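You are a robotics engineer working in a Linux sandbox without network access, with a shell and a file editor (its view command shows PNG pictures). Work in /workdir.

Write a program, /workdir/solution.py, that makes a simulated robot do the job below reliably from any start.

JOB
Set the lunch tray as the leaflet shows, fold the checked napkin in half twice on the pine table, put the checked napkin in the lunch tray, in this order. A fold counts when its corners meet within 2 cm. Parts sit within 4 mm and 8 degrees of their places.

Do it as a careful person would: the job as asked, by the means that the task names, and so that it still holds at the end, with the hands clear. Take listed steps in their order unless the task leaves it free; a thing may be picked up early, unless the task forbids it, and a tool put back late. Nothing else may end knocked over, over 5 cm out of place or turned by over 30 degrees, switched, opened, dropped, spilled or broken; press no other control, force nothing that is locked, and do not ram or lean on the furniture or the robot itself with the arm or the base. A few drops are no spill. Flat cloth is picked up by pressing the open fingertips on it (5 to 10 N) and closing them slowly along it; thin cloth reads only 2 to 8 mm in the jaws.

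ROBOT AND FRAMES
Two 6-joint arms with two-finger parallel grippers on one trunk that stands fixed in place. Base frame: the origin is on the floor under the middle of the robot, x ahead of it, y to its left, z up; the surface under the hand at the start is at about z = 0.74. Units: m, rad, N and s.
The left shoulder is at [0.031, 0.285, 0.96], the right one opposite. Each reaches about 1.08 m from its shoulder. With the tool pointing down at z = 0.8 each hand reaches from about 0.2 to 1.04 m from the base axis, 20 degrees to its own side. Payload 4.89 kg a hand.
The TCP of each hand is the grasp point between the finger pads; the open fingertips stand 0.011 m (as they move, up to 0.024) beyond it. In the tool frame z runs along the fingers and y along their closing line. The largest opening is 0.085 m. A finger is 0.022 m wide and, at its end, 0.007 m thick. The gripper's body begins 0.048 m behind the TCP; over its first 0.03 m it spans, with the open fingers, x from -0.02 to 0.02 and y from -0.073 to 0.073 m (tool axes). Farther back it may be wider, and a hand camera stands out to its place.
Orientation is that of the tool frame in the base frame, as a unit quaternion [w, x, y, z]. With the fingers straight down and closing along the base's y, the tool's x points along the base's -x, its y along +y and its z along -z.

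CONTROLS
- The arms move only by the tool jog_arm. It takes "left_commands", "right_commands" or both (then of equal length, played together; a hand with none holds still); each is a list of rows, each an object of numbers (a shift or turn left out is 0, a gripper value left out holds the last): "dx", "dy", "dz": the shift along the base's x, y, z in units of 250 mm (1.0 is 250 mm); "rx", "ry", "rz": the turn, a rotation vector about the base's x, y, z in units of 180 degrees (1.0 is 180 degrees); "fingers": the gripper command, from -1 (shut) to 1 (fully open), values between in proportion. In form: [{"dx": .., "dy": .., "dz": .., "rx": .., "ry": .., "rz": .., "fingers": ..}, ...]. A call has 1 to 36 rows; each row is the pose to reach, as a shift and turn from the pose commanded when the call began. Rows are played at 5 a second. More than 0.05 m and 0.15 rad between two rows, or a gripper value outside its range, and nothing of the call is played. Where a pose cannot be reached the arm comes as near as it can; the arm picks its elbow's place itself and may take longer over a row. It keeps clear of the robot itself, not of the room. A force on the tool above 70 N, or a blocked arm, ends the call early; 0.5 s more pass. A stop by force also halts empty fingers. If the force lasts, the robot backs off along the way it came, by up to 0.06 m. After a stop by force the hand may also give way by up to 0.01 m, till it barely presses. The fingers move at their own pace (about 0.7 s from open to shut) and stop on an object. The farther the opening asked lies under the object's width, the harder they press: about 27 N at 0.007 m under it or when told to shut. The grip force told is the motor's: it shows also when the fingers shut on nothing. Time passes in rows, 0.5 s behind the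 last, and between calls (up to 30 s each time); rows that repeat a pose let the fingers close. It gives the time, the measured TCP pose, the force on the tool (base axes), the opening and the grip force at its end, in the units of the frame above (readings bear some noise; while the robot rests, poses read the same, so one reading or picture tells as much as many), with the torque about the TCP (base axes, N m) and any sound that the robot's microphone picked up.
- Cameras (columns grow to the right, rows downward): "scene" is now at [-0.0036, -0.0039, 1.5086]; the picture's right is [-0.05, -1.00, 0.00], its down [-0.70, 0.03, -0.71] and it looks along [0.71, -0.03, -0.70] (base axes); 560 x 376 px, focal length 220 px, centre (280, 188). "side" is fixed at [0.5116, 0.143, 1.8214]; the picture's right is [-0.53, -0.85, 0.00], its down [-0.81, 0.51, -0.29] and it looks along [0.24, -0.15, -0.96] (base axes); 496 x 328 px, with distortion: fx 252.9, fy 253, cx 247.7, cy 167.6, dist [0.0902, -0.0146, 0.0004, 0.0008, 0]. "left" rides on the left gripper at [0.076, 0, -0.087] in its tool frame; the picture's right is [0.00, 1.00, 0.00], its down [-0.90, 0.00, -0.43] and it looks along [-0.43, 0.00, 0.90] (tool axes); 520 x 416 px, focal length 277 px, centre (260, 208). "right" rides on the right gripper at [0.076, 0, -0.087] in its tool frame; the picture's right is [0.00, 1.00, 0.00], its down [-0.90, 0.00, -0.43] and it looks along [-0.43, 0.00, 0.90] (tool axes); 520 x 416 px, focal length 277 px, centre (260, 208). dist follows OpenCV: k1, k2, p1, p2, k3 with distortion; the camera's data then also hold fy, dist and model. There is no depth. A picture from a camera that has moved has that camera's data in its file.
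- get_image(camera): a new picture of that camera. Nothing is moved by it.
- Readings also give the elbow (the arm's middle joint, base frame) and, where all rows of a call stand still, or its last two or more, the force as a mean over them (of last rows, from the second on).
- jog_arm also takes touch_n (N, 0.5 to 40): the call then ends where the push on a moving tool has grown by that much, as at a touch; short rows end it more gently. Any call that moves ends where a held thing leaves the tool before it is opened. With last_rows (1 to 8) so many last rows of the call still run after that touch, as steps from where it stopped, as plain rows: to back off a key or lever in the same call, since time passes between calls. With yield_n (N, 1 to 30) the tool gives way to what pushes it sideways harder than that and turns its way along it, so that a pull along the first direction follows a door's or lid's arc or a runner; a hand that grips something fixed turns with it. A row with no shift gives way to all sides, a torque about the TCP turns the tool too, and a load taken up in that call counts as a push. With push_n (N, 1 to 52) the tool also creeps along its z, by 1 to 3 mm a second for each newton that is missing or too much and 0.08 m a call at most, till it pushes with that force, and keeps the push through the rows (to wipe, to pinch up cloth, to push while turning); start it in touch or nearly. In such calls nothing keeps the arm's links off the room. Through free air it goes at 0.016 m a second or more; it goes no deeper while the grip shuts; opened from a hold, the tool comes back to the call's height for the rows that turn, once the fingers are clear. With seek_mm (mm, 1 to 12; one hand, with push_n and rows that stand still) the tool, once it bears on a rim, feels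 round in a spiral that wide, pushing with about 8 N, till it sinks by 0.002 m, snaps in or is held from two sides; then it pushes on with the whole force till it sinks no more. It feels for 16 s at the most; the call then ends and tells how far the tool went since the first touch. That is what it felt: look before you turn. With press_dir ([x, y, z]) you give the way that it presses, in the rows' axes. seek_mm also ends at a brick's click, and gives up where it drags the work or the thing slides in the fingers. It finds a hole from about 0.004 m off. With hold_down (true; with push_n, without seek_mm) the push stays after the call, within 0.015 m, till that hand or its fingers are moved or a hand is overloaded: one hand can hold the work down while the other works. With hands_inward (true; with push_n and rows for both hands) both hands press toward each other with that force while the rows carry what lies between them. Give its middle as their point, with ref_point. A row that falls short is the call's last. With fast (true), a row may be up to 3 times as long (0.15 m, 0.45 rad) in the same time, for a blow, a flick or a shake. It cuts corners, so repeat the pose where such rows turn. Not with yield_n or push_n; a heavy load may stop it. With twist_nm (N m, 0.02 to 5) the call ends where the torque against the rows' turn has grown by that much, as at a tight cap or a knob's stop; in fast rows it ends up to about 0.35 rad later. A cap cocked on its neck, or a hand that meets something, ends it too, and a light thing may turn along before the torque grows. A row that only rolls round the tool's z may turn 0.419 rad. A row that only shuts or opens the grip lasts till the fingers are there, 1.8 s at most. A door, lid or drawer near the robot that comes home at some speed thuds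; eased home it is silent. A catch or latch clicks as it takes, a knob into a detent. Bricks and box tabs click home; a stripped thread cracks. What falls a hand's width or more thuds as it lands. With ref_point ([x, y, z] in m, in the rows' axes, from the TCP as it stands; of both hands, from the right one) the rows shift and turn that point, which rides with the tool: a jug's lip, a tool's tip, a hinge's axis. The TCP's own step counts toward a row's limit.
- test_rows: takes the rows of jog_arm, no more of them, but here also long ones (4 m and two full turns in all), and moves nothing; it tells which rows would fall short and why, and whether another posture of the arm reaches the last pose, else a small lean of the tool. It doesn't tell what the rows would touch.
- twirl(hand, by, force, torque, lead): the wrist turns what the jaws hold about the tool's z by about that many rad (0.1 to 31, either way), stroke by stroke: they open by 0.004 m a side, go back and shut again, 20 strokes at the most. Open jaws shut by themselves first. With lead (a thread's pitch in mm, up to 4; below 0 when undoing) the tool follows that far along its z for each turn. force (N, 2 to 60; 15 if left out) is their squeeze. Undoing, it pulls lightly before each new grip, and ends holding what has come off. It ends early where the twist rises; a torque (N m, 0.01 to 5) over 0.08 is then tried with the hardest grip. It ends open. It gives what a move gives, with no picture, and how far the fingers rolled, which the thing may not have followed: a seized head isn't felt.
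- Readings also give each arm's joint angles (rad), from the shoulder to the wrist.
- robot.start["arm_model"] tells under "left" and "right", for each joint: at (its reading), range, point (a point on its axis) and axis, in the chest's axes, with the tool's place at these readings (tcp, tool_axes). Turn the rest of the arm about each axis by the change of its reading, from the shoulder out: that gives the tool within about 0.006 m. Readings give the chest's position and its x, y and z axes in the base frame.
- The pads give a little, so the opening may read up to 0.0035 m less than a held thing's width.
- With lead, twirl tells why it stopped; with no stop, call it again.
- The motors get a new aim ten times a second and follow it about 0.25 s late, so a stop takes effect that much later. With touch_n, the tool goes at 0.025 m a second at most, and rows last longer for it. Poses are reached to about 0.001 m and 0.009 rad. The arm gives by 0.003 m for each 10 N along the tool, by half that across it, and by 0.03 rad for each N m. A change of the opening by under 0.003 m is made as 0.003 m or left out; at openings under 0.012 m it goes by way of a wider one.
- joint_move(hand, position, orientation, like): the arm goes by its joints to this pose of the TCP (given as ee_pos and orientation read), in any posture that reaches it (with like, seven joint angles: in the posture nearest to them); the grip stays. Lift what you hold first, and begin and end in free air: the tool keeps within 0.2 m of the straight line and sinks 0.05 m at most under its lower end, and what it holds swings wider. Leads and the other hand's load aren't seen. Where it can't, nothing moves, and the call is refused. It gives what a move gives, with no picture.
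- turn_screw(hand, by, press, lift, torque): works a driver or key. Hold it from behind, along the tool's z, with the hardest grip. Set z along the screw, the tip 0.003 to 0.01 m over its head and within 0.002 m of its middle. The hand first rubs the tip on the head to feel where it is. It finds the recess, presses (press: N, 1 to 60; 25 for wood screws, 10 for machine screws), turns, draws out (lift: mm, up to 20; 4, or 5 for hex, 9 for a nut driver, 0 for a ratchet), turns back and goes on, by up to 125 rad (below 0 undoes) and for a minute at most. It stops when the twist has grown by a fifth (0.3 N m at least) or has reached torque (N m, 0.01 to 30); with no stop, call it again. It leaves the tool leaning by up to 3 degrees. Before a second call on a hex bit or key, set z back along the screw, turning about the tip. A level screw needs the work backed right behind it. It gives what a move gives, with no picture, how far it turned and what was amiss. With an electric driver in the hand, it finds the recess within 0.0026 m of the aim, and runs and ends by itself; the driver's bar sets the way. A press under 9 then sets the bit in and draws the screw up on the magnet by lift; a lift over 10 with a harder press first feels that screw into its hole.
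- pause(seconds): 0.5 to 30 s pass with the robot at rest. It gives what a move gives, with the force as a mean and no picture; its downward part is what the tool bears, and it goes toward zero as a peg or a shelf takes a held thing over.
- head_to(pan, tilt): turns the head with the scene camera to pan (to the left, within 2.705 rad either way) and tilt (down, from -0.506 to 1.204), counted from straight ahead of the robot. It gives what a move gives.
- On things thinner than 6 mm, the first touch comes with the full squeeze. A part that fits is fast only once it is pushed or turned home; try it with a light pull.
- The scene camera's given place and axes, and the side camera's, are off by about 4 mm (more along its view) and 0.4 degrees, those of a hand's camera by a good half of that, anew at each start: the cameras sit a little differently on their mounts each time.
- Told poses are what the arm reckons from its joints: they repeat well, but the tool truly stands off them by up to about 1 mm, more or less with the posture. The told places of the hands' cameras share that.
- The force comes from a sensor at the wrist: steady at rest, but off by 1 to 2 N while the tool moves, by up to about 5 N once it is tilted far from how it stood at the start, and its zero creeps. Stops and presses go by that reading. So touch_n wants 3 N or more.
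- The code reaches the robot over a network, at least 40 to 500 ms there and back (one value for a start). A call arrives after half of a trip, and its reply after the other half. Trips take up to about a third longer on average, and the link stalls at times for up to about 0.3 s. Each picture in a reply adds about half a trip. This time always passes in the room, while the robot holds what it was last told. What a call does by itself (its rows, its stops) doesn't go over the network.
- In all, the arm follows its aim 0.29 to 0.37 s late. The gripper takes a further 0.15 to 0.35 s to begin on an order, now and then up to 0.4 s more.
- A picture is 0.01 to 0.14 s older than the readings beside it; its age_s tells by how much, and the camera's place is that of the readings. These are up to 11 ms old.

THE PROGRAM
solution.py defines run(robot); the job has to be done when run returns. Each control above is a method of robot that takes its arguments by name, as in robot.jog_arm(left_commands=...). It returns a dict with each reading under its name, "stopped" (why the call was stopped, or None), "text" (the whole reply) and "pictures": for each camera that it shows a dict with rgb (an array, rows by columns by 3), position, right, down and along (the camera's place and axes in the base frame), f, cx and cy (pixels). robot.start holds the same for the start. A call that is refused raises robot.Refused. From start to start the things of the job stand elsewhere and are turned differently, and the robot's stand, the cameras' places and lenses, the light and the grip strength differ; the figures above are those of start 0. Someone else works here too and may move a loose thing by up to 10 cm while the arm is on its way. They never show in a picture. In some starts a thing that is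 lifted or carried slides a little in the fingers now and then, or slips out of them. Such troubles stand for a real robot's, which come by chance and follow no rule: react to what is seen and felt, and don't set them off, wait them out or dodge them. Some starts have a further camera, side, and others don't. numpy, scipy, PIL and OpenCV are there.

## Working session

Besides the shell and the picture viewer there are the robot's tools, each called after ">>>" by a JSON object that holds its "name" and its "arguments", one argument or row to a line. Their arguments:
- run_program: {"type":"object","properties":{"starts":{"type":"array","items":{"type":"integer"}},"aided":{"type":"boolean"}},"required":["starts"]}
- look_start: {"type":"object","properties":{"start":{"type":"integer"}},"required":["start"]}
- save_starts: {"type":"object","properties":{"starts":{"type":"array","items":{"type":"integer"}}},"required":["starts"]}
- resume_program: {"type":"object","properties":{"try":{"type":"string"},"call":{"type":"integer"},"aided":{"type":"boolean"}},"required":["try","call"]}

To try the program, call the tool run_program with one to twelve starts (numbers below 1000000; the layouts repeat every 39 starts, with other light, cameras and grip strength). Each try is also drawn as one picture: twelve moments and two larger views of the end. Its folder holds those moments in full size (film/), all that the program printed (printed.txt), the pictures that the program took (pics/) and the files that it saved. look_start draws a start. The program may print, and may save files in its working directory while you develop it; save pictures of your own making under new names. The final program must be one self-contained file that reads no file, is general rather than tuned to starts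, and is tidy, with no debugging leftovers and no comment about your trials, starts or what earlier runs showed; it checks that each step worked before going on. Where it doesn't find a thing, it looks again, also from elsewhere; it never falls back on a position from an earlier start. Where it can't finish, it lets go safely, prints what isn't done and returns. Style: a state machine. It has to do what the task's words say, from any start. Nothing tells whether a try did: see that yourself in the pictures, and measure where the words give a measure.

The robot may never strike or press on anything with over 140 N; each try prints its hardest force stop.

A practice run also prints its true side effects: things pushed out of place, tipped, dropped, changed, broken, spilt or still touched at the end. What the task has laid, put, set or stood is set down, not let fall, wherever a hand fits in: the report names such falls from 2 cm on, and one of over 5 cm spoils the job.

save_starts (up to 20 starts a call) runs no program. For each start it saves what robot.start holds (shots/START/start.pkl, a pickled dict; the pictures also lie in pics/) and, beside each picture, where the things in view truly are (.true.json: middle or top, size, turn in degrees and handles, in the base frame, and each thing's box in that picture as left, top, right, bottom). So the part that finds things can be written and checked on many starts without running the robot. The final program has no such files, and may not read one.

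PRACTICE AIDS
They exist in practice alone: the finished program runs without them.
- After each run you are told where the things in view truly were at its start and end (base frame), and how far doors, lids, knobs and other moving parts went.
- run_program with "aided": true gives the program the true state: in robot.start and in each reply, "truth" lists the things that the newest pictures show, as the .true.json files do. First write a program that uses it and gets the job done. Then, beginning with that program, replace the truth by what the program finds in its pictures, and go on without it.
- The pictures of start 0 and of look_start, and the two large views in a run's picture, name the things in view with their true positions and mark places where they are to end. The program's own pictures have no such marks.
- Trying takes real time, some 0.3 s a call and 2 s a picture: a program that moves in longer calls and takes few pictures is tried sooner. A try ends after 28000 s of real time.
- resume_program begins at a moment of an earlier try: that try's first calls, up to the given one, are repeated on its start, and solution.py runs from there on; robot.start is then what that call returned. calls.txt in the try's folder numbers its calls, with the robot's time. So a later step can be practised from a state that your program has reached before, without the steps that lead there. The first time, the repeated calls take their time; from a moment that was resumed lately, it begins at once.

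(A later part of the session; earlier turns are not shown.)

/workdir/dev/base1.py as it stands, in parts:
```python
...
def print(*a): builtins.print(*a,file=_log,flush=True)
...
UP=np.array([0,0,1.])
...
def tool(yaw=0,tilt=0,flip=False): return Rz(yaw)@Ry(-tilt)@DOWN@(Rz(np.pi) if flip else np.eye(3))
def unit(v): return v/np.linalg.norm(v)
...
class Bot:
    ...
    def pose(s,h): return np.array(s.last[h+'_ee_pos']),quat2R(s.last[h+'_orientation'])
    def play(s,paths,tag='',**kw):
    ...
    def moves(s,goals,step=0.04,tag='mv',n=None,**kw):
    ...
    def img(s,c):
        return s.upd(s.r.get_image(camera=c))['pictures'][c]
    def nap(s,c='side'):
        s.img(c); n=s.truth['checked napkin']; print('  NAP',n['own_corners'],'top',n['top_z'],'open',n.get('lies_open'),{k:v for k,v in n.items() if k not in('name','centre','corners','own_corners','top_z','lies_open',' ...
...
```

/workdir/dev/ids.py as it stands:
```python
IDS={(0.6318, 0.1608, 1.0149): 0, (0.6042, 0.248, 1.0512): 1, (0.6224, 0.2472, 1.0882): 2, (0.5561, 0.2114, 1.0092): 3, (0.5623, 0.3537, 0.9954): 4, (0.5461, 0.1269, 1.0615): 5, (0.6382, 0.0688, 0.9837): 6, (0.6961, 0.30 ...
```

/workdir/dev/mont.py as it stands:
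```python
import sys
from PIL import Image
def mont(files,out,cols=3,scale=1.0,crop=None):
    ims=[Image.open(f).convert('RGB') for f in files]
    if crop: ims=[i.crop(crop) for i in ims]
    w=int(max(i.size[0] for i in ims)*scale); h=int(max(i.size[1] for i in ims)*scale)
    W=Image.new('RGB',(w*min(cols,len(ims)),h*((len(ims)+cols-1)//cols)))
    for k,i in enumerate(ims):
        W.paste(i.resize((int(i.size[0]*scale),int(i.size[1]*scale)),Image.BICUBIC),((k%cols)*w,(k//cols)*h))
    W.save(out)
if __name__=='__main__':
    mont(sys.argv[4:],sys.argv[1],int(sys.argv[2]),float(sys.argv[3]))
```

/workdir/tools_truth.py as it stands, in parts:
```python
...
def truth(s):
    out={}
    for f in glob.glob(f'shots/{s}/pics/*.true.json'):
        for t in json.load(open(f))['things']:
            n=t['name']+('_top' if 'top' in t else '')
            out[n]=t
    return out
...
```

View /workdir/tmp/a.png

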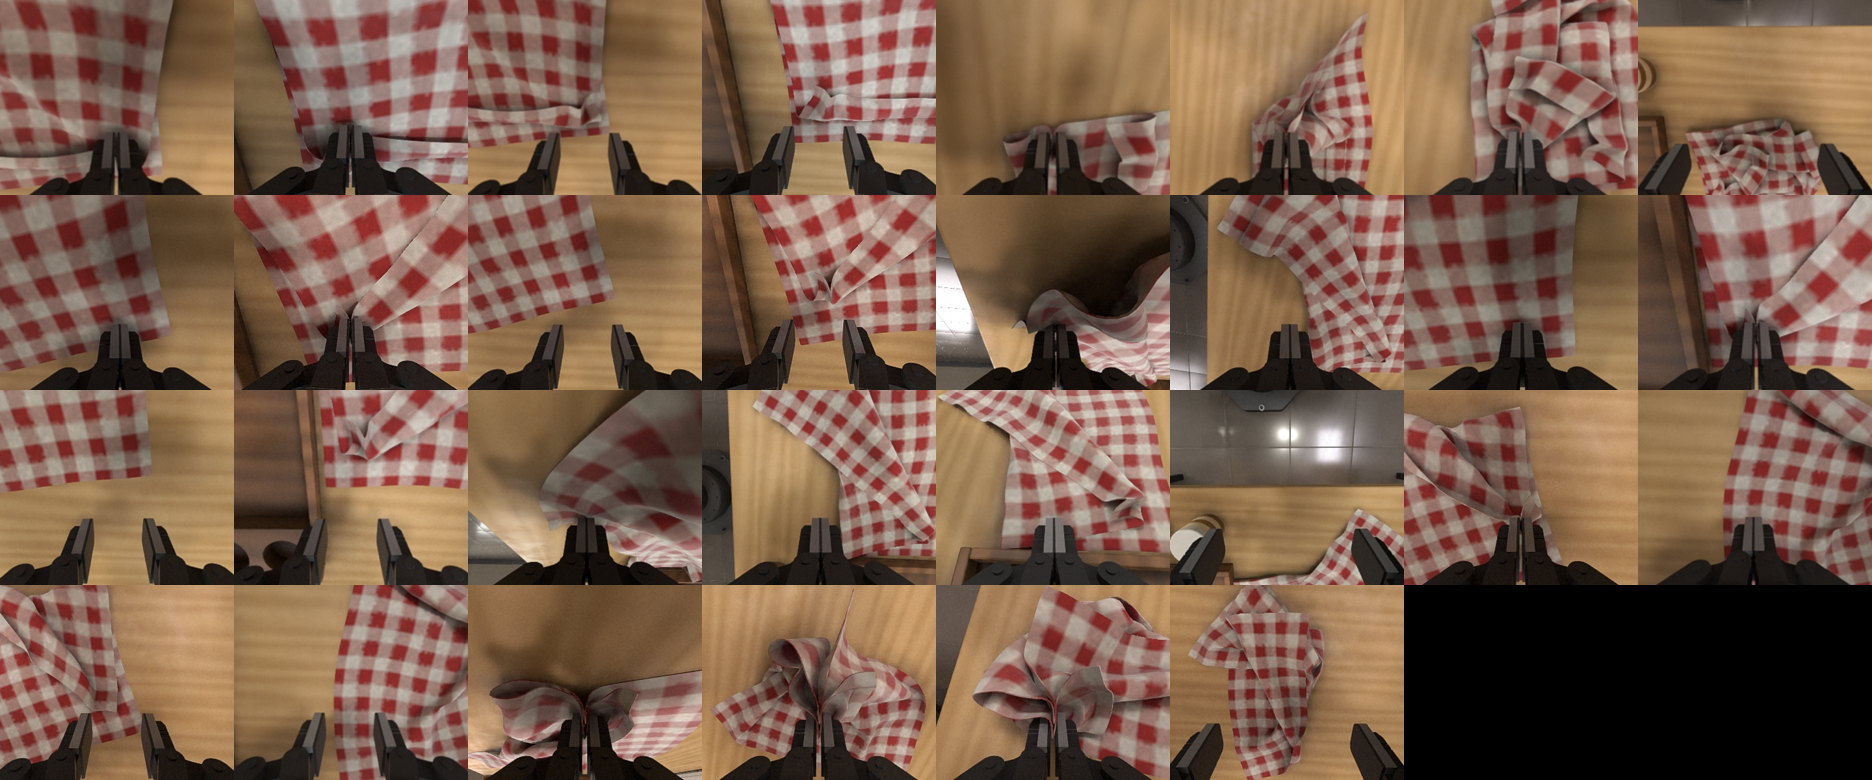

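```bash
cd /workdir && ls && ls dev && cat dev/base1.py && cat dev/exp6.py && cat dev/show.py && cat dev/vis.py && ls runs 2>/dev/null | tail
```

```text
dev
pics
runs
shots
solution.py
start0
tmp
tools_truth.py
base0.py
base1.py
exp2.py
exp3.py
exp4.py
exp5.py
exp6.py
ids.py
mont.py
show.py
vis.py
import numpy as np, time, json
from scipy.spatial.transform import Rotation as Rot
np.set_printoptions(precision=4,suppress=True,linewidth=200)
import builtins
_log=open('log.txt','w')
def print(*a): builtins.print(*a,file=_log,flush=True)
DOWN=np.diag([-1.,1,-1])
UP=np.array([0,0,1.])
def quat2R(q): return Rot.from_quat([q[1],q[2],q[3],q[0]]).as_matrix()
def Rz(a): return Rot.from_rotvec([0,0,a]).as_matrix()
def Ry(a): return Rot.from_rotvec([0,a,0]).as_matrix()
def Rx(a): return Rot.from_rotvec([a,0,0]).as_matrix()
def tool(yaw=0,tilt=0,flip=False): return Rz(yaw)@Ry(-tilt)@DOWN@(Rz(np.pi) if flip else np.eye(3))
def unit(v): return v/np.linalg.norm(v)
def fing(gap): return float(np.clip(2*gap/0.085-1,-1,1))
class Bot:
    def __init__(s,robot):
        s.r=robot; s.last=robot.start; s.truth={}; s.upd(robot.start)
    def upd(s,rep):
        if 'left_ee_pos' in rep: s.last=rep
        for t in rep.get('truth',[]) or []:
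            s.truth[t['name']+('_top' if 'top' in t else '')]=t
        return rep
    def pose(s,h): return np.array(s.last[h+'_ee_pos']),quat2R(s.last[h+'_orientation'])
    def play(s,paths,tag='',**kw):
        # paths: {hand:[(p,R,gap)]}
        cm={}
        for h,path in paths.items():
            p0,R0=s.pose(h); rows=[]
            for p,R,g in path:
                row=dict(zip(('dx','dy','dz'),map(float,(p-p0)/0.25))); row.update(zip(('rx','ry','rz'),map(float,Rot.from_matrix(R@R0.T).as_rotvec()/np.pi)))
                if g is not None: row['fingers']=fing(g)
                rows.append(row)
            cm[h+'_commands']=rows
        t=time.time()
        rep=s.upd(s.r.jog_arm(**cm,**kw))
        for h in paths:
            print(tag,h[0],paths[h][-1][0],'->',rep[h+'_ee_pos'],rep['stopped'],'t',rep['t'],'F',rep[h+'_wrist_force'],'gap',rep[h+'_finger_gap'],rep[h+'_grip_force'],'wall %.1f'%(time.time()-t))
        return rep
    def moves(s,goals,step=0.04,tag='mv',n=None,**kw):
        st={};N=1
        for h,(p,R,g) in goals.items():
            p0,R0=s.pose(h)
            p=p0 if p is None else np.array(p,float); R=R0 if R is None else R
            rv=Rot.from_matrix(R@R0.T).as_rotvec(); d=p-p0
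            N=int(max(N,np.ceil(np.linalg.norm(d)/step),np.ceil(np.linalg.norm(rv)/0.13)))
            st[h]=(p0,R0,d,rv,g)
        N=n or N
        return s.play({h:[(p0+d*i/N,Rot.from_rotvec(rv*i/N).as_matrix()@R0,g) for i in range(1,N+1)] for h,(p0,R0,d,rv,g) in st.items()},tag,**kw)
    def move(s,h,p=None,R=None,g=None,**kw): return s.moves({h:(p,R,g)},**kw)
    def img(s,c):
        return s.upd(s.r.get_image(camera=c))['pictures'][c]
    def nap(s,c='side'):
        s.img(c); n=s.truth['checked napkin']; print('  NAP',n['own_corners'],'top',n['top_z'],'open',n.get('lies_open'),{k:v for k,v in n.items() if k not in('name','centre','corners','own_corners','top_z','lies_open','box')}); return np.array(n['own_corners'])
    def pinch(s,h,p,R,gap=0.035,push=7,n=8):
        s.move(h,[p[0],p[1],0.74+0.035],R,gap,tag='pre')
        s.move(h,[p[0],p[1],0.74+0.005],R,gap,step=0.005,touch_n=4,tag='touch')
        p0,R0=s.pose(h)
        s.play({h:[(p0,R0,gap)]*3+[(p0,R0,gap*(1-(i+1)/n)) for i in range(n)]+[(p0,R0,0)]*2},'pinch',push_n=push)
def dense(pts,step):
    out=[]
    for a,b in zip(pts[:-1],pts[1:]):
        n=int(np.ceil(np.linalg.norm(b-a)/step))
        out+=[a+(b-a)*(i+1)/n for i in range(n)]
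    return out
def tipoff(R): return 0.024*R[:,2]
def low(R): return 0.011*abs(R[2,0])
def pinch(b,g,R,gap,sh,push=7,ztop=0.741):
    # g: contact point of the lower fingertip corner
    H=list(g)
    off={h:tipoff(R[h])+0.011*R[h][:,0]*(-np.sign(R[h][2,0]) if abs(R[h][2,0])>0.05 else 0) for h in H}
    g={h:np.array([g[h][0],g[h][1],ztop]) for h in H}
    b.moves({h:(g[h]+0.12*UP-off[h],R[h],gap) for h in H})
    b.moves({h:(g[h]+0.005*UP-off[h],R[h],gap) for h in H})
    P={h:b.pose(h)[0] for h in H}
    n=7
    b.play({h:[(P[h],R[h],gap)]*3+[(P[h]+sh[h]*gap/2*min(1,(i+1)/n),R[h],gap*max(0,1-(i+1)/n)) for i in range(n+1)] for h in H},'pinch',push_n=push,press_dir=[0,0,-1])
def fold1(b,t0,t1,short,comb,gap=0.035):
    C=b.nap(); tb=np.array(b.truth['pine table_top']['top'])
    ex=unit(C[3]-C[0]); ey=unit(C[0]-C[1]); yaw=np.arctan2(ex[1],ex[0])
    H=('left','right'); sg={'left':1,'right':-1}
    ins=0.004 if t0 else -0.002
    g={'left':C[0]+ins*ex-(gap/2+0.006)*ey,'right':C[1]+ins*ex+(gap/2+0.006)*ey}
    pinch(b,g,{h:tool(yaw,t0) for h in H},gap,{h:-sg[h]*ey for h in H})
    b.nap()
    P={h:b.pose(h)[0] for h in H}
    b.moves({h:(P[h]+0.03*UP,None,0) for h in H},step=0.015)
    w=np.linalg.norm(P['left']-P['right']); xe=tb[0]-0.355
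    yc=tb[1]-0.095+0.04+0.16
    x0=xe-0.03
    b.moves({h:(np.array([x0,yc+sg[h]*w/2,0.776])-tipoff(tool(0,0)),tool(0,0),0) for h in H},step=0.025)
    C=b.nap()
    xf=(C[2][0]+C[3][0])/2-short; dy=(C[2][1]+C[3][1])/2-yc
    pts=dense([np.array(p) for p in ([x0,0,0.776],[x0+0.10,dy*0.3,0.85],[x0+0.14,dy/2,0.85],[xf-0.05,dy,0.77],[xf,dy,0.752])],0.02)
    path={h:[] for h in H}
    for i,p in enumerate(pts):
        for h in H:
            Rt=tool(0,-t1*min(1,(i+1)/len(pts)*1.3))
            path[h].append((p+[0,yc+sg[h]*w/2,low(Rt)]-tipoff(Rt),Rt,0))
    b.play(path,'arc'); b.img('left'); b.img('right'); b.nap()
    b.moves({h:(b.pose(h)[0]+[0,sg[h]*0.012,0],None,0.035) for h in H},n=4)
    if comb: b.moves({h:(b.pose(h)[0]+[comb,0,0],None,None) for h in H},step=0.01)
    b.moves({h:(b.pose(h)[0]+0.05*UP+[0.01,0,0],None,None) for h in H},step=0.015)
    b.upd(b.r.pause(seconds=1))
    b.img('left'); b.img('right'); C=b.nap()
    print('RESULT1',t0,t1,short,comb,(C[0]-C[3])*1000,(C[1]-C[2])*1000)
    b.moves({'right':([0.5,-0.3,1.0],tool(),None),'left':(C.mean(0)+[-0.1,0,0.2],tool(),None)})
def fold2(b,t0,t1,short,gap=0.035,ins=0.004,at=0.08,push=7):
    C=b.nap(); h='left'
    ey=unit(C[3]-C[2]); ex=np.cross(ey,UP); yaw=np.arctan2(-ey[1],-ey[0])
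    e=min(C[0]@ey,C[3]@ey); f=(C[0]+C[3])@ex/2
    g=ex*(f-at)+ey*(e-ins)
    pinch(b,{h:g},{h:tool(yaw,t0)},gap,{h:0*ex},push,0.743)
    b.img('left'); b.nap()
    p0=b.pose(h)[0]+tipoff(b.pose(h)[1]); p0[2]=0.75
    L=g@ey-(C[1]+C[2])@ey/2-short
    side=((C[1]+C[2])@ex/2-f)*ex
    pts=dense([p0,p0-ey*0.01+0.03*UP,p0-ey*0.11+0.10*UP+side*0.3,p0-ey*0.15+0.10*UP+side*0.5,p0-ey*(L-0.05)+0.025*UP+side,p0-ey*L+0.007*UP+side],0.02)
    path=[]
    for i,p in enumerate(pts):
        Rt=tool(yaw,t0-(t0+t1)*min(1,(i+1)/len(pts)*1.3))
        path.append((p+low(Rt)*UP-tipoff(Rt),Rt,0))
    b.play({h:path[:9]},'arc'); b.img('left'); b.nap()
    b.play({h:path[9:]},'arc'); b.img('left'); b.nap()
    b.moves({h:(None,None,0.035)},n=4)
    b.moves({h:(b.pose(h)[0]+0.05*UP-ey*0.02,None,None)},step=0.015)
    b.moves({h:(np.array([f-0.16,C[2][1]+0.08,0.9]),tool(0,-0.2),0.085)})
    b.img('left'); C=b.nap()
    print('RESULT2',t0,t1,short,((C-C[2])*1000).round().tolist())
def run(robot):
    b=Bot(robot)
    sid=IDS[tuple(robot.start['left_ee_pos'])]
    fold1(b,*{18:(0,0,0.05,0),23:(0.6,0,0.025,0),24:(0.6,0,0.025,0.04),25:(0.6,0.3,0.02,0.03)}[sid])
    fold2(b,*{18:(0,0.6,0.025),23:(0.6,0.6,0.015),24:(0.6,0.9,0.01),25:(0.6,0.6,0.015,0.05,0.015)}[sid])
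import sys,glob,subprocess; sys.path.insert(0,'dev')
from mont import mont
import re
def last(): return max(int(d.split('/')[1].split('_')[0]) for d in glob.glob('runs/*'))
n=last(); F=[]
cols=int(sys.argv[1]); sc=float(sys.argv[2]); crop=eval(sys.argv[3]); pat=sys.argv[4]
for s in sys.argv[5:]:
    d=f'runs/{n:03d}_start{s}'
    print(d)
    for l in open(glob.glob(d+'/**/log.txt',recursive=True)[0]):
        if re.search(pat,l): print('  ',l.rstrip()[:150])
    F+=[f for f in sorted(glob.glob(d+'/pics/*.png')) if ('left' in f or 'right' in f) and '/000' not in f]
mont(F,'tmp/a.png',cols,sc,crop)
import numpy as np, json, cv2
from PIL import Image
def load(path):
    path=path.replace('.png','')
    d=json.load(open(path+'.json'))
    p={k:(np.array(v) if isinstance(v,list) else v) for k,v in d.items()}
    p['rgb']=np.array(Image.open(path+'.png').convert('RGB'))
    return p
def project(p,X):
    X=np.asarray(X,float)-p['position']
    z=X@p['along']
    return np.stack([p['cx']+p['f']*(X@p['right'])/z,p['cy']+p['f']*(X@p['down'])/z],-1)
def unproject(p,uv,z):
    uv=np.asarray(uv,float)
    d=p['along']+((uv[...,0:1]-p['cx'])*p['right']+(uv[...,1:2]-p['cy'])*p['down'])/p['f']
    return p['position']+d*((z-p['position'][2])/d[...,2:3])
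def ortho(p,c,half,res,z,off=0.5):
    n=int(2*half/res)
    a=half-(np.arange(n)+0.5)*res
    X=np.stack([c[0]+a[:,None]+0*a[None,:],c[1]+a[None,:]+0*a[:,None],np.full((n,n),z)],-1)
    uv=(project(p,X)-off).astype(np.float32)
    return cv2.remap(p['rgb'],uv[...,0],uv[...,1],cv2.INTER_CUBIC)
008_start25
009_start18
009_start2
009_start23
009_start24
009_start25
010_start18
010_start23
010_start24
010_start25
```

View /workdir/start0/pics/000_scene.png

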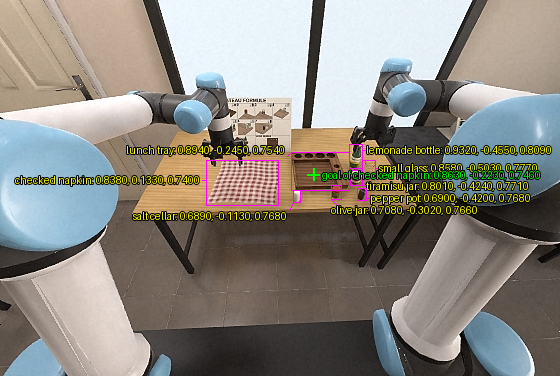

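```bash
cd /workdir && ls runs/010_start18 runs/010_start18/pics runs/010_start18/film && cat runs/010_start18/log.txt | cut -c1-220 && cat dev/exp5.py
```

```text
runs/010_start18:
calls.txt
film
film.png
log.txt
pics
printed.txt
solution.py

runs/010_start18/film:
00_0s.png
01_6s.png
02_13s.png
03_13s.png
04_18s.png
05_23s.png
06_29s.png
07_39s.png
08_45s.png
09_45s.png
10_52s.png
11_52s.png

runs/010_start18/pics:
000_left.json
000_left.png
000_right.json
000_right.png
000_scene.json
000_scene.png
000_side.json
000_side.png
001_side.json
001_side.png
006_side.json
006_side.png
010_side.json
010_side.png
012_left.json
012_left.png
013_right.json
013_right.png
014_side.json
014_side.png
019_left.json
019_left.png
020_right.json
020_right.png
021_side.json
021_side.png
024_side.json
024_side.png
030_left.json
030_left.png
031_side.json
031_side.png
033_left.json
033_left.png
034_side.json
034_side.png
037_left.json
037_left.png
038_side.json
038_side.png
043_left.json
043_left.png
044_side.json
044_side.png
  NAP [[0.544, 0.453, 0.741], [0.517, 0.131, 0.741], [0.838, 0.097, 0.741], [0.865, 0.419, 0.741]] top 0.743 open 1.0 {}
mv l [0.54   0.4298 0.885 ] -> [0.5398, 0.4297, 0.8849] None t 4.1 F [0.0, -0.2, -0.2] gap 0.0357 0.1 wall 4.3
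mv r [0.517  0.1546 0.885 ] -> [0.517, 0.1533, 0.8853] None t 4.1 F [-0.3, -0.8, 0.1] gap 0.0351 0.1 wall 4.3
mv l [0.54   0.4298 0.77  ] -> [0.5397, 0.4299, 0.7701] None t 6.2 F [0.2, -0.2, -0.4] gap 0.0357 0.0 wall 3.0
mv r [0.517  0.1546 0.77  ] -> [0.5163, 0.1556, 0.77] None t 6.2 F [-0.1, -0.4, -0.5] gap 0.0357 0.0 wall 3.0
pinch l [0.5382 0.4125 0.7701] -> [0.539, 0.4133, 0.7653] None t 9.2 F [0.0, 2.2, 7.8] gap 0.0015 19.5 wall 10.7
pinch r [0.5178 0.173  0.77  ] -> [0.5193, 0.1734, 0.7655] None t 9.2 F [-0.4, -2.1, 6.4] gap 0.0015 27.0 wall 10.7
  NAP [[0.542, 0.423, 0.74], [0.52, 0.162, 0.74], [0.831, 0.096, 0.741], [0.861, 0.418, 0.741]] top 0.754 open 0.98 {}
mv l [0.539  0.4133 0.7953] -> [0.5391, 0.4124, 0.7925] None t 10.7 F [0.4, 0.0, -0.5] gap 0.0015 20.5 wall 6.6
mv r [0.5193 0.1734 0.7955] -> [0.518, 0.1732, 0.7916] None t 10.7 F [-0.1, 0.1, -0.1] gap 0.0015 26.7 wall 6.6
mv l [0.457  0.3054 0.8   ] -> [0.4562, 0.305, 0.8001] None t 12.6 F [0.2, -0.4, -0.2] gap 0.0015 20.1 wall 6.9
mv r [0.457  0.0646 0.8   ] -> [0.457, 0.0645, 0.801] None t 12.6 F [-0.4, 0.4, -0.4] gap 0.0015 26.9 wall 6.9
  NAP [[0.458, 0.308, 0.762], [0.46, 0.057, 0.765], [0.774, 0.038, 0.741], [0.754, 0.361, 0.741]] top 0.789 open 0.96 {}
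arc l [0.714  0.3199 0.776 ] -> [0.7139, 0.32, 0.7761] None t 17.2 F [0.1, -0.1, -0.1] gap 0.0015 19.8 wall 18.0
arc r [0.714  0.0791 0.776 ] -> [0.7146, 0.0794, 0.776] None t 17.2 F [-1.0, -0.6, -0.1] gap 0.0015 26.8 wall 18.0
  NAP [[0.712, 0.322, 0.741], [0.717, 0.072, 0.742], [0.775, 0.038, 0.741], [0.756, 0.361, 0.741]] top 0.764 open 0.51 {}
mv l [0.7139 0.332  0.7761] -> [0.714, 0.3322, 0.7762] None t 19.2 F [0.5, -0.3, -0.2] gap 0.0348 0.2 wall 5.3
mv r [0.7146 0.0674 0.776 ] -> [0.7144, 0.067, 0.7754] None t 19.2 F [0.3, 0.6, 0.0] gap 0.0357 0.0 wall 5.3
mv l [0.724  0.3322 0.8262] -> [0.7245, 0.3324, 0.8261] None t 20.7 F [-0.7, -0.6, -0.2] gap 0.0348 0.0 wall 3.2
mv r [0.7244 0.067  0.8254] -> [0.7248, 0.0669, 0.8257] None t 20.7 F [0.0, -0.3, -0.8] gap 0.0357 0.0 wall 3.2
  NAP [[0.706, 0.342, 0.743], [0.705, 0.063, 0.742], [0.775, 0.038, 0.741], [0.755, 0.361, 0.741]] top 0.761 open 0.51 {}
RESULT1 0 0 0.05 0 [-49. -19.   2.] [-70.  25.   1.]
mv r [ 0.5 -0.3  1. ] -> [0.4996, -0.2995, 0.9991] None t 25.9 F [0.1, 0.0, 0.0] gap 0.0357 0.0 wall 2.9
mv l [0.6352 0.201  0.9418] -> [0.6352, 0.2008, 0.9415] None t 25.9 F [-0.1, -0.3, -0.5] gap 0.0348 0.0 wall 2.9
  NAP [[0.706, 0.342, 0.743], [0.705, 0.063, 0.742], [0.775, 0.038, 0.741], [0.755, 0.361, 0.741]] top 0.761 open 0.51 {}
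mv l [0.6514 0.3346 0.887 ] -> [0.651, 0.3346, 0.888] None t 29.2 F [-0.2, -0.2, 0.5] gap 0.0348 0.1 wall 2.8
mv l [0.6514 0.3346 0.772 ] -> [0.6517, 0.3343, 0.7709] None t 30.5 F [0.1, -0.5, -0.1] gap 0.0348 0.1 wall 3.1
pinch l [0.6517 0.3343 0.7709] -> [0.6528, 0.3346, 0.7667] None t 39.0 F [0.1, -0.7, 6.8] gap 0.0048 4.0 wall 37.6
  NAP [[0.689, 0.352, 0.743], [0.702, 0.07, 0.742], [0.772, 0.045, 0.741], [0.745, 0.367, 0.741]] top 0.762 open 0.48 {}
arc l [0.6575 0.2164 0.8763] -> [0.6566, 0.2167, 0.8731] None t 41.8 F [0.6, 0.1, 0.3] gap 0.0021 26.3 wall 12.2
  NAP [[0.699, 0.286, 0.781], [0.702, 0.07, 0.742], [0.772, 0.045, 0.741], [0.738, 0.355, 0.77]] top 0.862 open 0.4 {}
arc l [0.661 0.057 0.783] -> [0.6599, 0.057, 0.7823] None t 45.0 F [0.7, -1.0, 1.4] gap 0.0021 26.9 wall 17.8
  NAP [[0.647, 0.112, 0.757], [0.709, 0.06, 0.744], [0.78, 0.042, 0.741], [0.632, 0.173, 0.759]] top 0.775 open 0.29 {}
mv l [0.6599 0.057  0.7823] -> [0.6601, 0.0572, 0.7825] None t 47.4 F [0.8, -0.7, 1.2] gap 0.0348 0.0 wall 10.9
mv l [0.6613 0.0372 0.8325] -> [0.6615, 0.0367, 0.8329] None t 48.9 F [0.8, -0.4, 0.4] gap 0.0348 0.0 wall 4.8
mv l [0.5908 0.118  0.9   ] -> [0.5912, 0.1184, 0.8999] None t 52.0 F [0.5, -0.2, -0.7] gap 0.0852 0.0 wall 3.4
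  NAP [[0.646, 0.118, 0.762], [0.709, 0.061, 0.744], [0.78, 0.042, 0.741], [0.632, 0.174, 0.759]] top 0.78 open 0.3 {}
RESULT2 0 0.6 0.025 [[-134.0, 76.0, 21.0], [-71.0, 19.0, 3.0], [0.0, 0.0, 0.0], [-148.0, 132.0, 18.0]]
def dense(pts,step):
    out=[]
    for a,b in zip(pts[:-1],pts[1:]):
        n=int(np.ceil(np.linalg.norm(b-a)/step))
        out+=[a+(b-a)*(i+1)/n for i in range(n)]
    return out
def run(robot):
    b=Bot(robot)
    sid=IDS[tuple(robot.start['left_ee_pos'])]
    mode,ins,gap,tilt,push={18:('y',0.0,0.035,0,0),23:('y',0.0,0.035,0,2),2:('y',0.0,0.035,0.5,2),24:('x',0,0.035,0,2),25:('y',0,0.028,0,0)}[sid]
    C=b.nap(); tb=np.array(b.truth['pine table_top']['top'])
    ex=unit(C[3]-C[0]); ey=unit(C[0]-C[1]); yaw=np.arctan2(ex[1],ex[0])
    H=('left','right'); sg={'left':1,'right':-1}
    def RR(h,yaw,tilt): return tool(yaw,tilt) if mode=='y' else tool(yaw-sg[h]*np.pi/2)
    def tipoff(R): return 0.024*R[:,2]+(0.011*R[:,0] if tilt else 0)
    if tilt: ins=0.004
    if mode=='y': g={'left':C[0]+ins*ex-(gap/2+0.006)*ey,'right':C[1]+ins*ex+(gap/2+0.006)*ey}; sh={h:-sg[h]*ey for h in H}
    else: g={'left':C[0]+0.021*ex-0.012*ey,'right':C[1]+0.021*ex+0.012*ey}; sh={h:ex for h in H}
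    R0={h:RR(h,yaw,tilt) for h in H}
    b.moves({h:(g[h]+0.16*UP-tipoff(R0[h]),R0[h],gap) for h in H})
    b.moves({h:(g[h]+0.005*UP-tipoff(R0[h]),R0[h],gap) for h in H})
    P={h:b.pose(h)[0] for h in H}
    n=7
    b.play({h:[(P[h],R0[h],gap)]*3+[(P[h]+sh[h]*gap/2*min(1,(i+1)/n),R0[h],gap*max(0,1-(i+1)/n)) for i in range(n+1)] for h in H},'pinch',push_n=7,press_dir=[0,0,-1])
    b.nap()
    P={h:b.pose(h)[0] for h in H}
    b.moves({h:(P[h]+0.03*UP,R0[h],0) for h in H},step=0.015)
    w=np.linalg.norm(P['left']-P['right']); xe=tb[0]-0.355
    yc=tb[1]-0.095+0.04+0.16
    Q={h:np.array([xe-(0.09 if not tilt else 0.04),yc+sg[h]*w/2,0.776]) for h in H}
    b.moves({h:(Q[h]-tipoff(RR(h,0,tilt)),RR(h,0,tilt),0) for h in H},step=0.025)
    C=b.nap()
    xf=(C[2][0]+C[3][0])/2-(0.003 if mode=='y' else 0.035); dy=(C[2][1]+C[3][1])/2-yc
    x0=Q['left'][0]
    pts=dense([np.array(p) for p in ([x0,0,0.776],[x0+0.10,dy*0.3,0.85],[x0+0.16,dy/2,0.85],[xf-0.05,dy,0.77],[xf,dy,0.752])],0.02)
    path={h:[] for h in H}
    for i,p in enumerate(pts):
        for h in H:
            Rt=RR(h,0,tilt*max(0,1-(i+1)/len(pts)*1.3))
            path[h].append((p+[0,Q[h][1],0]-tipoff(Rt),Rt,0))
    b.play(path,'arc'); b.img('left'); b.img('right'); b.nap()
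    if push:
        b.moves({h:(b.pose(h)[0]-0.005*UP,None,0) for h in H},n=2)
        P={h:b.pose(h) for h in H}
        out={h:np.array([0,sg[h]*0.02,0]) if mode=='y' else np.array([0.055,0,0]) for h in H}
        go=0.04 if mode=='y' else 0.015
        b.play({h:[(*P[h],0)]*4+[(P[h][0]+out[h]*(i+1)/7,P[h][1],go*min(1,(i+1)/(7 if mode=='y' else 3))) for i in range(7)] for h in H},'spread',push_n=push)
    else:
        b.moves({h:(b.pose(h)[0]+[0,sg[h]*0.012,0],None,0.035) for h in H},n=4)
    b.img('left'); b.img('right'); b.nap()
    b.moves({h:(b.pose(h)[0]+0.05*UP,None,None) for h in H},step=0.015)
    b.img('left'); b.img('right'); C=b.nap()
    print('RESULT',mode,ins,gap,tilt,push,(C[0]-C[3])*1000,(C[1]-C[2])*1000)
```

View /workdir/start0/pics/000_left.png

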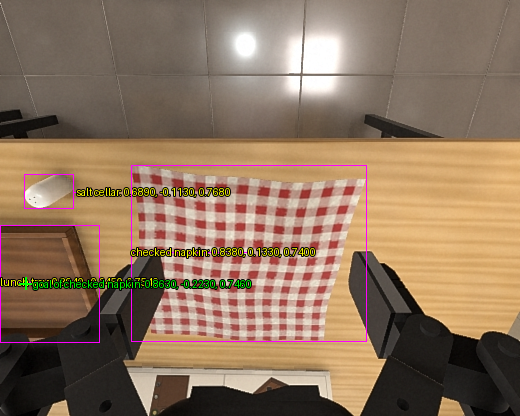

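```bash
cd /workdir && cat tools_truth.py && python3 -c "
from tools_truth import truth
import numpy as np
for s in range(39):
    t=truth(s); n=t['checked napkin']; C=np.array(n['own_corners'])[:,:2]; c=C.mean(0); ex=C[3]-C[0]
    ml=(C[0]+C[3])/2; mr=(C[1]+C[2])/2
    tb=[v for k,v in t.items() if k.startswith('pine')][0]
    print(s,c.round(3),'yaw %.0f'%np.degrees(np.arctan2(ex[1],ex[0])),'L %.2f R %.2f'%(np.linalg.norm(ml-[.06,.42]),np.linalg.norm(mr-[.06,-.42])),'Lc %.2f Rc %.2f'%(np.linalg.norm(c-[.06,.42]),np.linalg.norm(c-[.06,-.42])),tb.get('top',tb.get('centre')))
"
```

```text
import json,glob
def truth(s):
    out={}
    for f in glob.glob(f'shots/{s}/pics/*.true.json'):
        for t in json.load(open(f))['things']:
            n=t['name']+('_top' if 'top' in t else '')
            out[n]=t
    return out
if __name__=='__main__':
    for s in range(39):
        T=truth(s)
        print('==',s, [f.split('_')[-1] for f in glob.glob(f'shots/{s}/pics/*.png')])
        for n,t in T.items():
            if 'corners' in t: print('  ',n,t['centre'],[c[:2] for c in t['own_corners']],t['top_z'])
            else: print('  ',n,t.get('centre',t.get('top')),t['size'],t['yaw'])
0 [0.834 0.136] yaw -5 L 0.79 R 0.86 Lc 0.82 Rc 0.95 [0.992, -0.02, 0.74]
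1 [0.71  0.374] yaw -11 L 0.69 R 0.89 Lc 0.65 Rc 1.03 [0.842, 0.18, 0.74]
2 [0.733 0.288] yaw -10 L 0.70 R 0.85 Lc 0.69 Rc 0.98 [0.842, 0.13, 0.74]
3 [0.851 0.214] yaw 5 L 0.77 R 0.94 Lc 0.82 Rc 1.01 [0.942, 0.08, 0.74]
4 [0.79  0.351] yaw -7 L 0.75 R 0.94 Lc 0.73 Rc 1.06 [0.892, 0.18, 0.74]
5 [0.874 0.208] yaw 13 L 0.78 R 0.97 Lc 0.84 Rc 1.03 [0.992, 0.08, 0.74]
6 [0.836 0.134] yaw 8 L 0.76 R 0.89 Lc 0.83 Rc 0.95 [0.992, -0.02, 0.74]
7 [0.813 0.271] yaw 7 L 0.73 R 0.94 Lc 0.77 Rc 1.02 [0.942, 0.13, 0.74]
8 [0.778 0.304] yaw -1 L 0.72 R 0.91 Lc 0.73 Rc 1.02 [0.942, 0.18, 0.74]
9 [0.769 0.226] yaw -2 L 0.71 R 0.86 Lc 0.73 Rc 0.96 [0.942, 0.08, 0.74]
10 [0.732 0.182] yaw 9 L 0.65 R 0.83 Lc 0.71 Rc 0.90 [0.892, 0.03, 0.74]
11 [0.768 0.238] yaw 8 L 0.68 R 0.89 Lc 0.73 Rc 0.97 [0.892, 0.08, 0.74]
12 [0.871 0.282] yaw -17 L 0.85 R 0.94 Lc 0.82 Rc 1.07 [0.992, 0.13, 0.74]
13 [0.82 0.34] yaw 11 L 0.73 R 1.00 Lc 0.76 Rc 1.07 [0.942, 0.18, 0.74]
14 [0.778 0.126] yaw 9 L 0.70 R 0.84 Lc 0.78 Rc 0.90 [0.942, -0.02, 0.74]
15 [0.809 0.284] yaw -12 L 0.78 R 0.90 Lc 0.76 Rc 1.03 [0.942, 0.13, 0.74]
16 [0.863 0.178] yaw -1 L 0.81 R 0.91 Lc 0.84 Rc 1.00 [0.992, 0.03, 0.74]
17 [0.737 0.1  ] yaw 12 L 0.66 R 0.80 Lc 0.75 Rc 0.85 [0.842, -0.02, 0.74]
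18 [0.691 0.275] yaw -6 L 0.64 R 0.82 Lc 0.65 Rc 0.94 [0.842, 0.08, 0.74]
19 [0.839 0.238] yaw 8 L 0.75 R 0.95 Lc 0.80 Rc 1.02 [0.942, 0.08, 0.74]
20 [0.833 0.176] yaw 3 L 0.77 R 0.90 Lc 0.81 Rc 0.98 [0.992, 0.08, 0.74]
21 [0.786 0.275] yaw 4 L 0.71 R 0.91 Lc 0.74 Rc 1.00 [0.942, 0.13, 0.74]
22 [0.828 0.363] yaw 7 L 0.75 R 1.01 Lc 0.77 Rc 1.10 [0.942, 0.18, 0.74]
23 [0.694 0.263] yaw 6 L 0.61 R 0.84 Lc 0.65 Rc 0.93 [0.842, 0.08, 0.74]
24 [0.72  0.276] yaw 3 L 0.65 R 0.86 Lc 0.68 Rc 0.96 [0.842, 0.13, 0.74]
25 [0.697 0.272] yaw -9 L 0.66 R 0.81 Lc 0.65 Rc 0.94 [0.842, 0.13, 0.74]
26 [0.811 0.168] yaw -8 L 0.77 R 0.85 Lc 0.79 Rc 0.95 [0.942, 0.03, 0.74]
27 [0.841 0.237] yaw -1 L 0.78 R 0.92 Lc 0.80 Rc 1.02 [0.992, 0.08, 0.74]
28 [0.845 0.171] yaw 4 L 0.78 R 0.91 Lc 0.82 Rc 0.98 [0.992, 0.03, 0.74]
29 [0.781 0.32 ] yaw -2 L 0.73 R 0.92 Lc 0.73 Rc 1.03 [0.942, 0.18, 0.74]
30 [0.763 0.176] yaw 25 L 0.64 R 0.90 Lc 0.74 Rc 0.92 [0.892, 0.03, 0.74]
31 [0.833 0.27 ] yaw -7 L 0.79 R 0.92 Lc 0.79 Rc 1.04 [0.992, 0.08, 0.74]
32 [0.708 0.193] yaw -20 L 0.70 R 0.75 Lc 0.69 Rc 0.89 [0.842, 0.03, 0.74]
33 [0.765 0.177] yaw -6 L 0.72 R 0.82 Lc 0.75 Rc 0.92 [0.892, 0.03, 0.74]
34 [0.767 0.266] yaw -16 L 0.75 R 0.85 Lc 0.72 Rc 0.99 [0.892, 0.13, 0.74]
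35 [0.822 0.215] yaw -19 L 0.81 R 0.86 Lc 0.79 Rc 0.99 [0.942, 0.03, 0.74]
36 [0.834 0.213] yaw -5 L 0.79 R 0.90 Lc 0.80 Rc 1.00 [0.942, 0.08, 0.74]
37 [0.774 0.161] yaw 5 L 0.70 R 0.84 Lc 0.76 Rc 0.92 [0.892, 0.03, 0.74]
38 [0.685 0.312] yaw 1 L 0.62 R 0.85 Lc 0.63 Rc 0.96 [0.842, 0.18, 0.74]
```

```bash
cd /workdir && cat > dev/exp7.py <<'EOF'
def dense(pts,step):
    out=[]
    for a,b in zip(pts[:-1],pts[1:]):
        n=int(np.ceil(np.linalg.norm(b-a)/step))
        out+=[a+(b-a)*(i+1)/n for i in range(n)]
    return out
def pinch(b,g,R,gap,push=7,ztop=0.741,n=7):
    H=list(g)
    g={h:np.array([g[h][0],g[h][1],ztop+0.024]) for h in H}
    b.moves({h:(g[h]+0.10*UP,R[h],gap) for h in H})
    b.moves({h:(g[h]+0.005*UP,R[h],gap) for h in H})
    P={h:b.pose(h)[0] for h in H}
    b.play({h:[(P[h],R[h],gap)]*3+[(P[h],R[h],gap*max(0,1-(i+1)/n)) for i in range(n+1)] for h in H},'pinch',push_n=push,press_dir=[0,0,-1])
def liftlay(b,H,d,lift=0.17,L=0.16):
    P={h:b.pose(h) for h in H}
    pts=dense([0*UP,lift*UP],0.02)
    b.play({h:[(P[h][0]+p,P[h][1],0) for p in pts] for h in H},'lift'); b.nap(); b.img('left'); b.img('scene')
    pts=dense([lift*UP,(L-0.03)*UP+d*0.03,0.01*UP+d*L],0.015)
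    b.play({h:[(P[h][0]+p,P[h][1],0) for p in pts] for h in H},'lay'); b.nap()
    b.moves({h:(None,None,0.025) for h in H},n=3)
    b.moves({h:(b.pose(h)[0]+0.05*UP,None,None) for h in H},step=0.015)
def look(b):
    C=b.nap(); c=np.array(b.truth['checked napkin']['centre'])
    b.moves({'left':([c[0]-0.02,c[1],0.92],tool(0,-0.3),0.085),'right':([0.5,-0.3,1.0],tool(),None)})
    b.img('left'); return b.nap()
def run(robot):
    b=Bot(robot)
    sid=IDS[tuple(robot.start['left_ee_pos'])]
    w,gap,gap2={18:(0,0.035,0.035),23:(0.10,0.035,0.05),24:(0.135,0.035,0.025),25:(0,0.022,0.035),38:(0,0.05,0.05),2:(0.135,0.025,0.035)}[sid]
    C=b.nap(); c=C.mean(0)
    ex=unit(C[3]-C[0]+C[2]-C[1]); ey=np.cross(UP,ex); yaw=np.arctan2(ex[1],ex[0])
    if w: pinch(b,{'left':c+w*ey,'right':c-w*ey},{'left':tool(yaw-np.pi/2),'right':tool(yaw+np.pi/2)},gap); H=['left','right']
    else: pinch(b,{'left':c},{'left':tool(yaw-np.pi/2)},gap); H=['left']
    b.nap(); b.img('left')
    liftlay(b,H,-ex)
    C=look(b)
    print('RESULT1',w,gap,(C[0]-C[3])*1000,(C[1]-C[2])*1000)
    ey=unit(C[0]+C[3]-C[1]-C[2]); ex=np.cross(ey,UP); yaw=np.arctan2(ex[1],ex[0])
    c=C.mean(0)-0.08*ex
    pinch(b,{'left':c},{'left':tool(yaw)},gap2,ztop=0.744)
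    b.nap(); b.img('left')
    liftlay(b,['left'],ey)
    C=look(b)
    print('RESULT2',gap2,((C-C[2])*1000).round().tolist())
EOF
cat dev/base1.py dev/ids.py dev/exp7.py > solution.py
```

```text
(no output)
```

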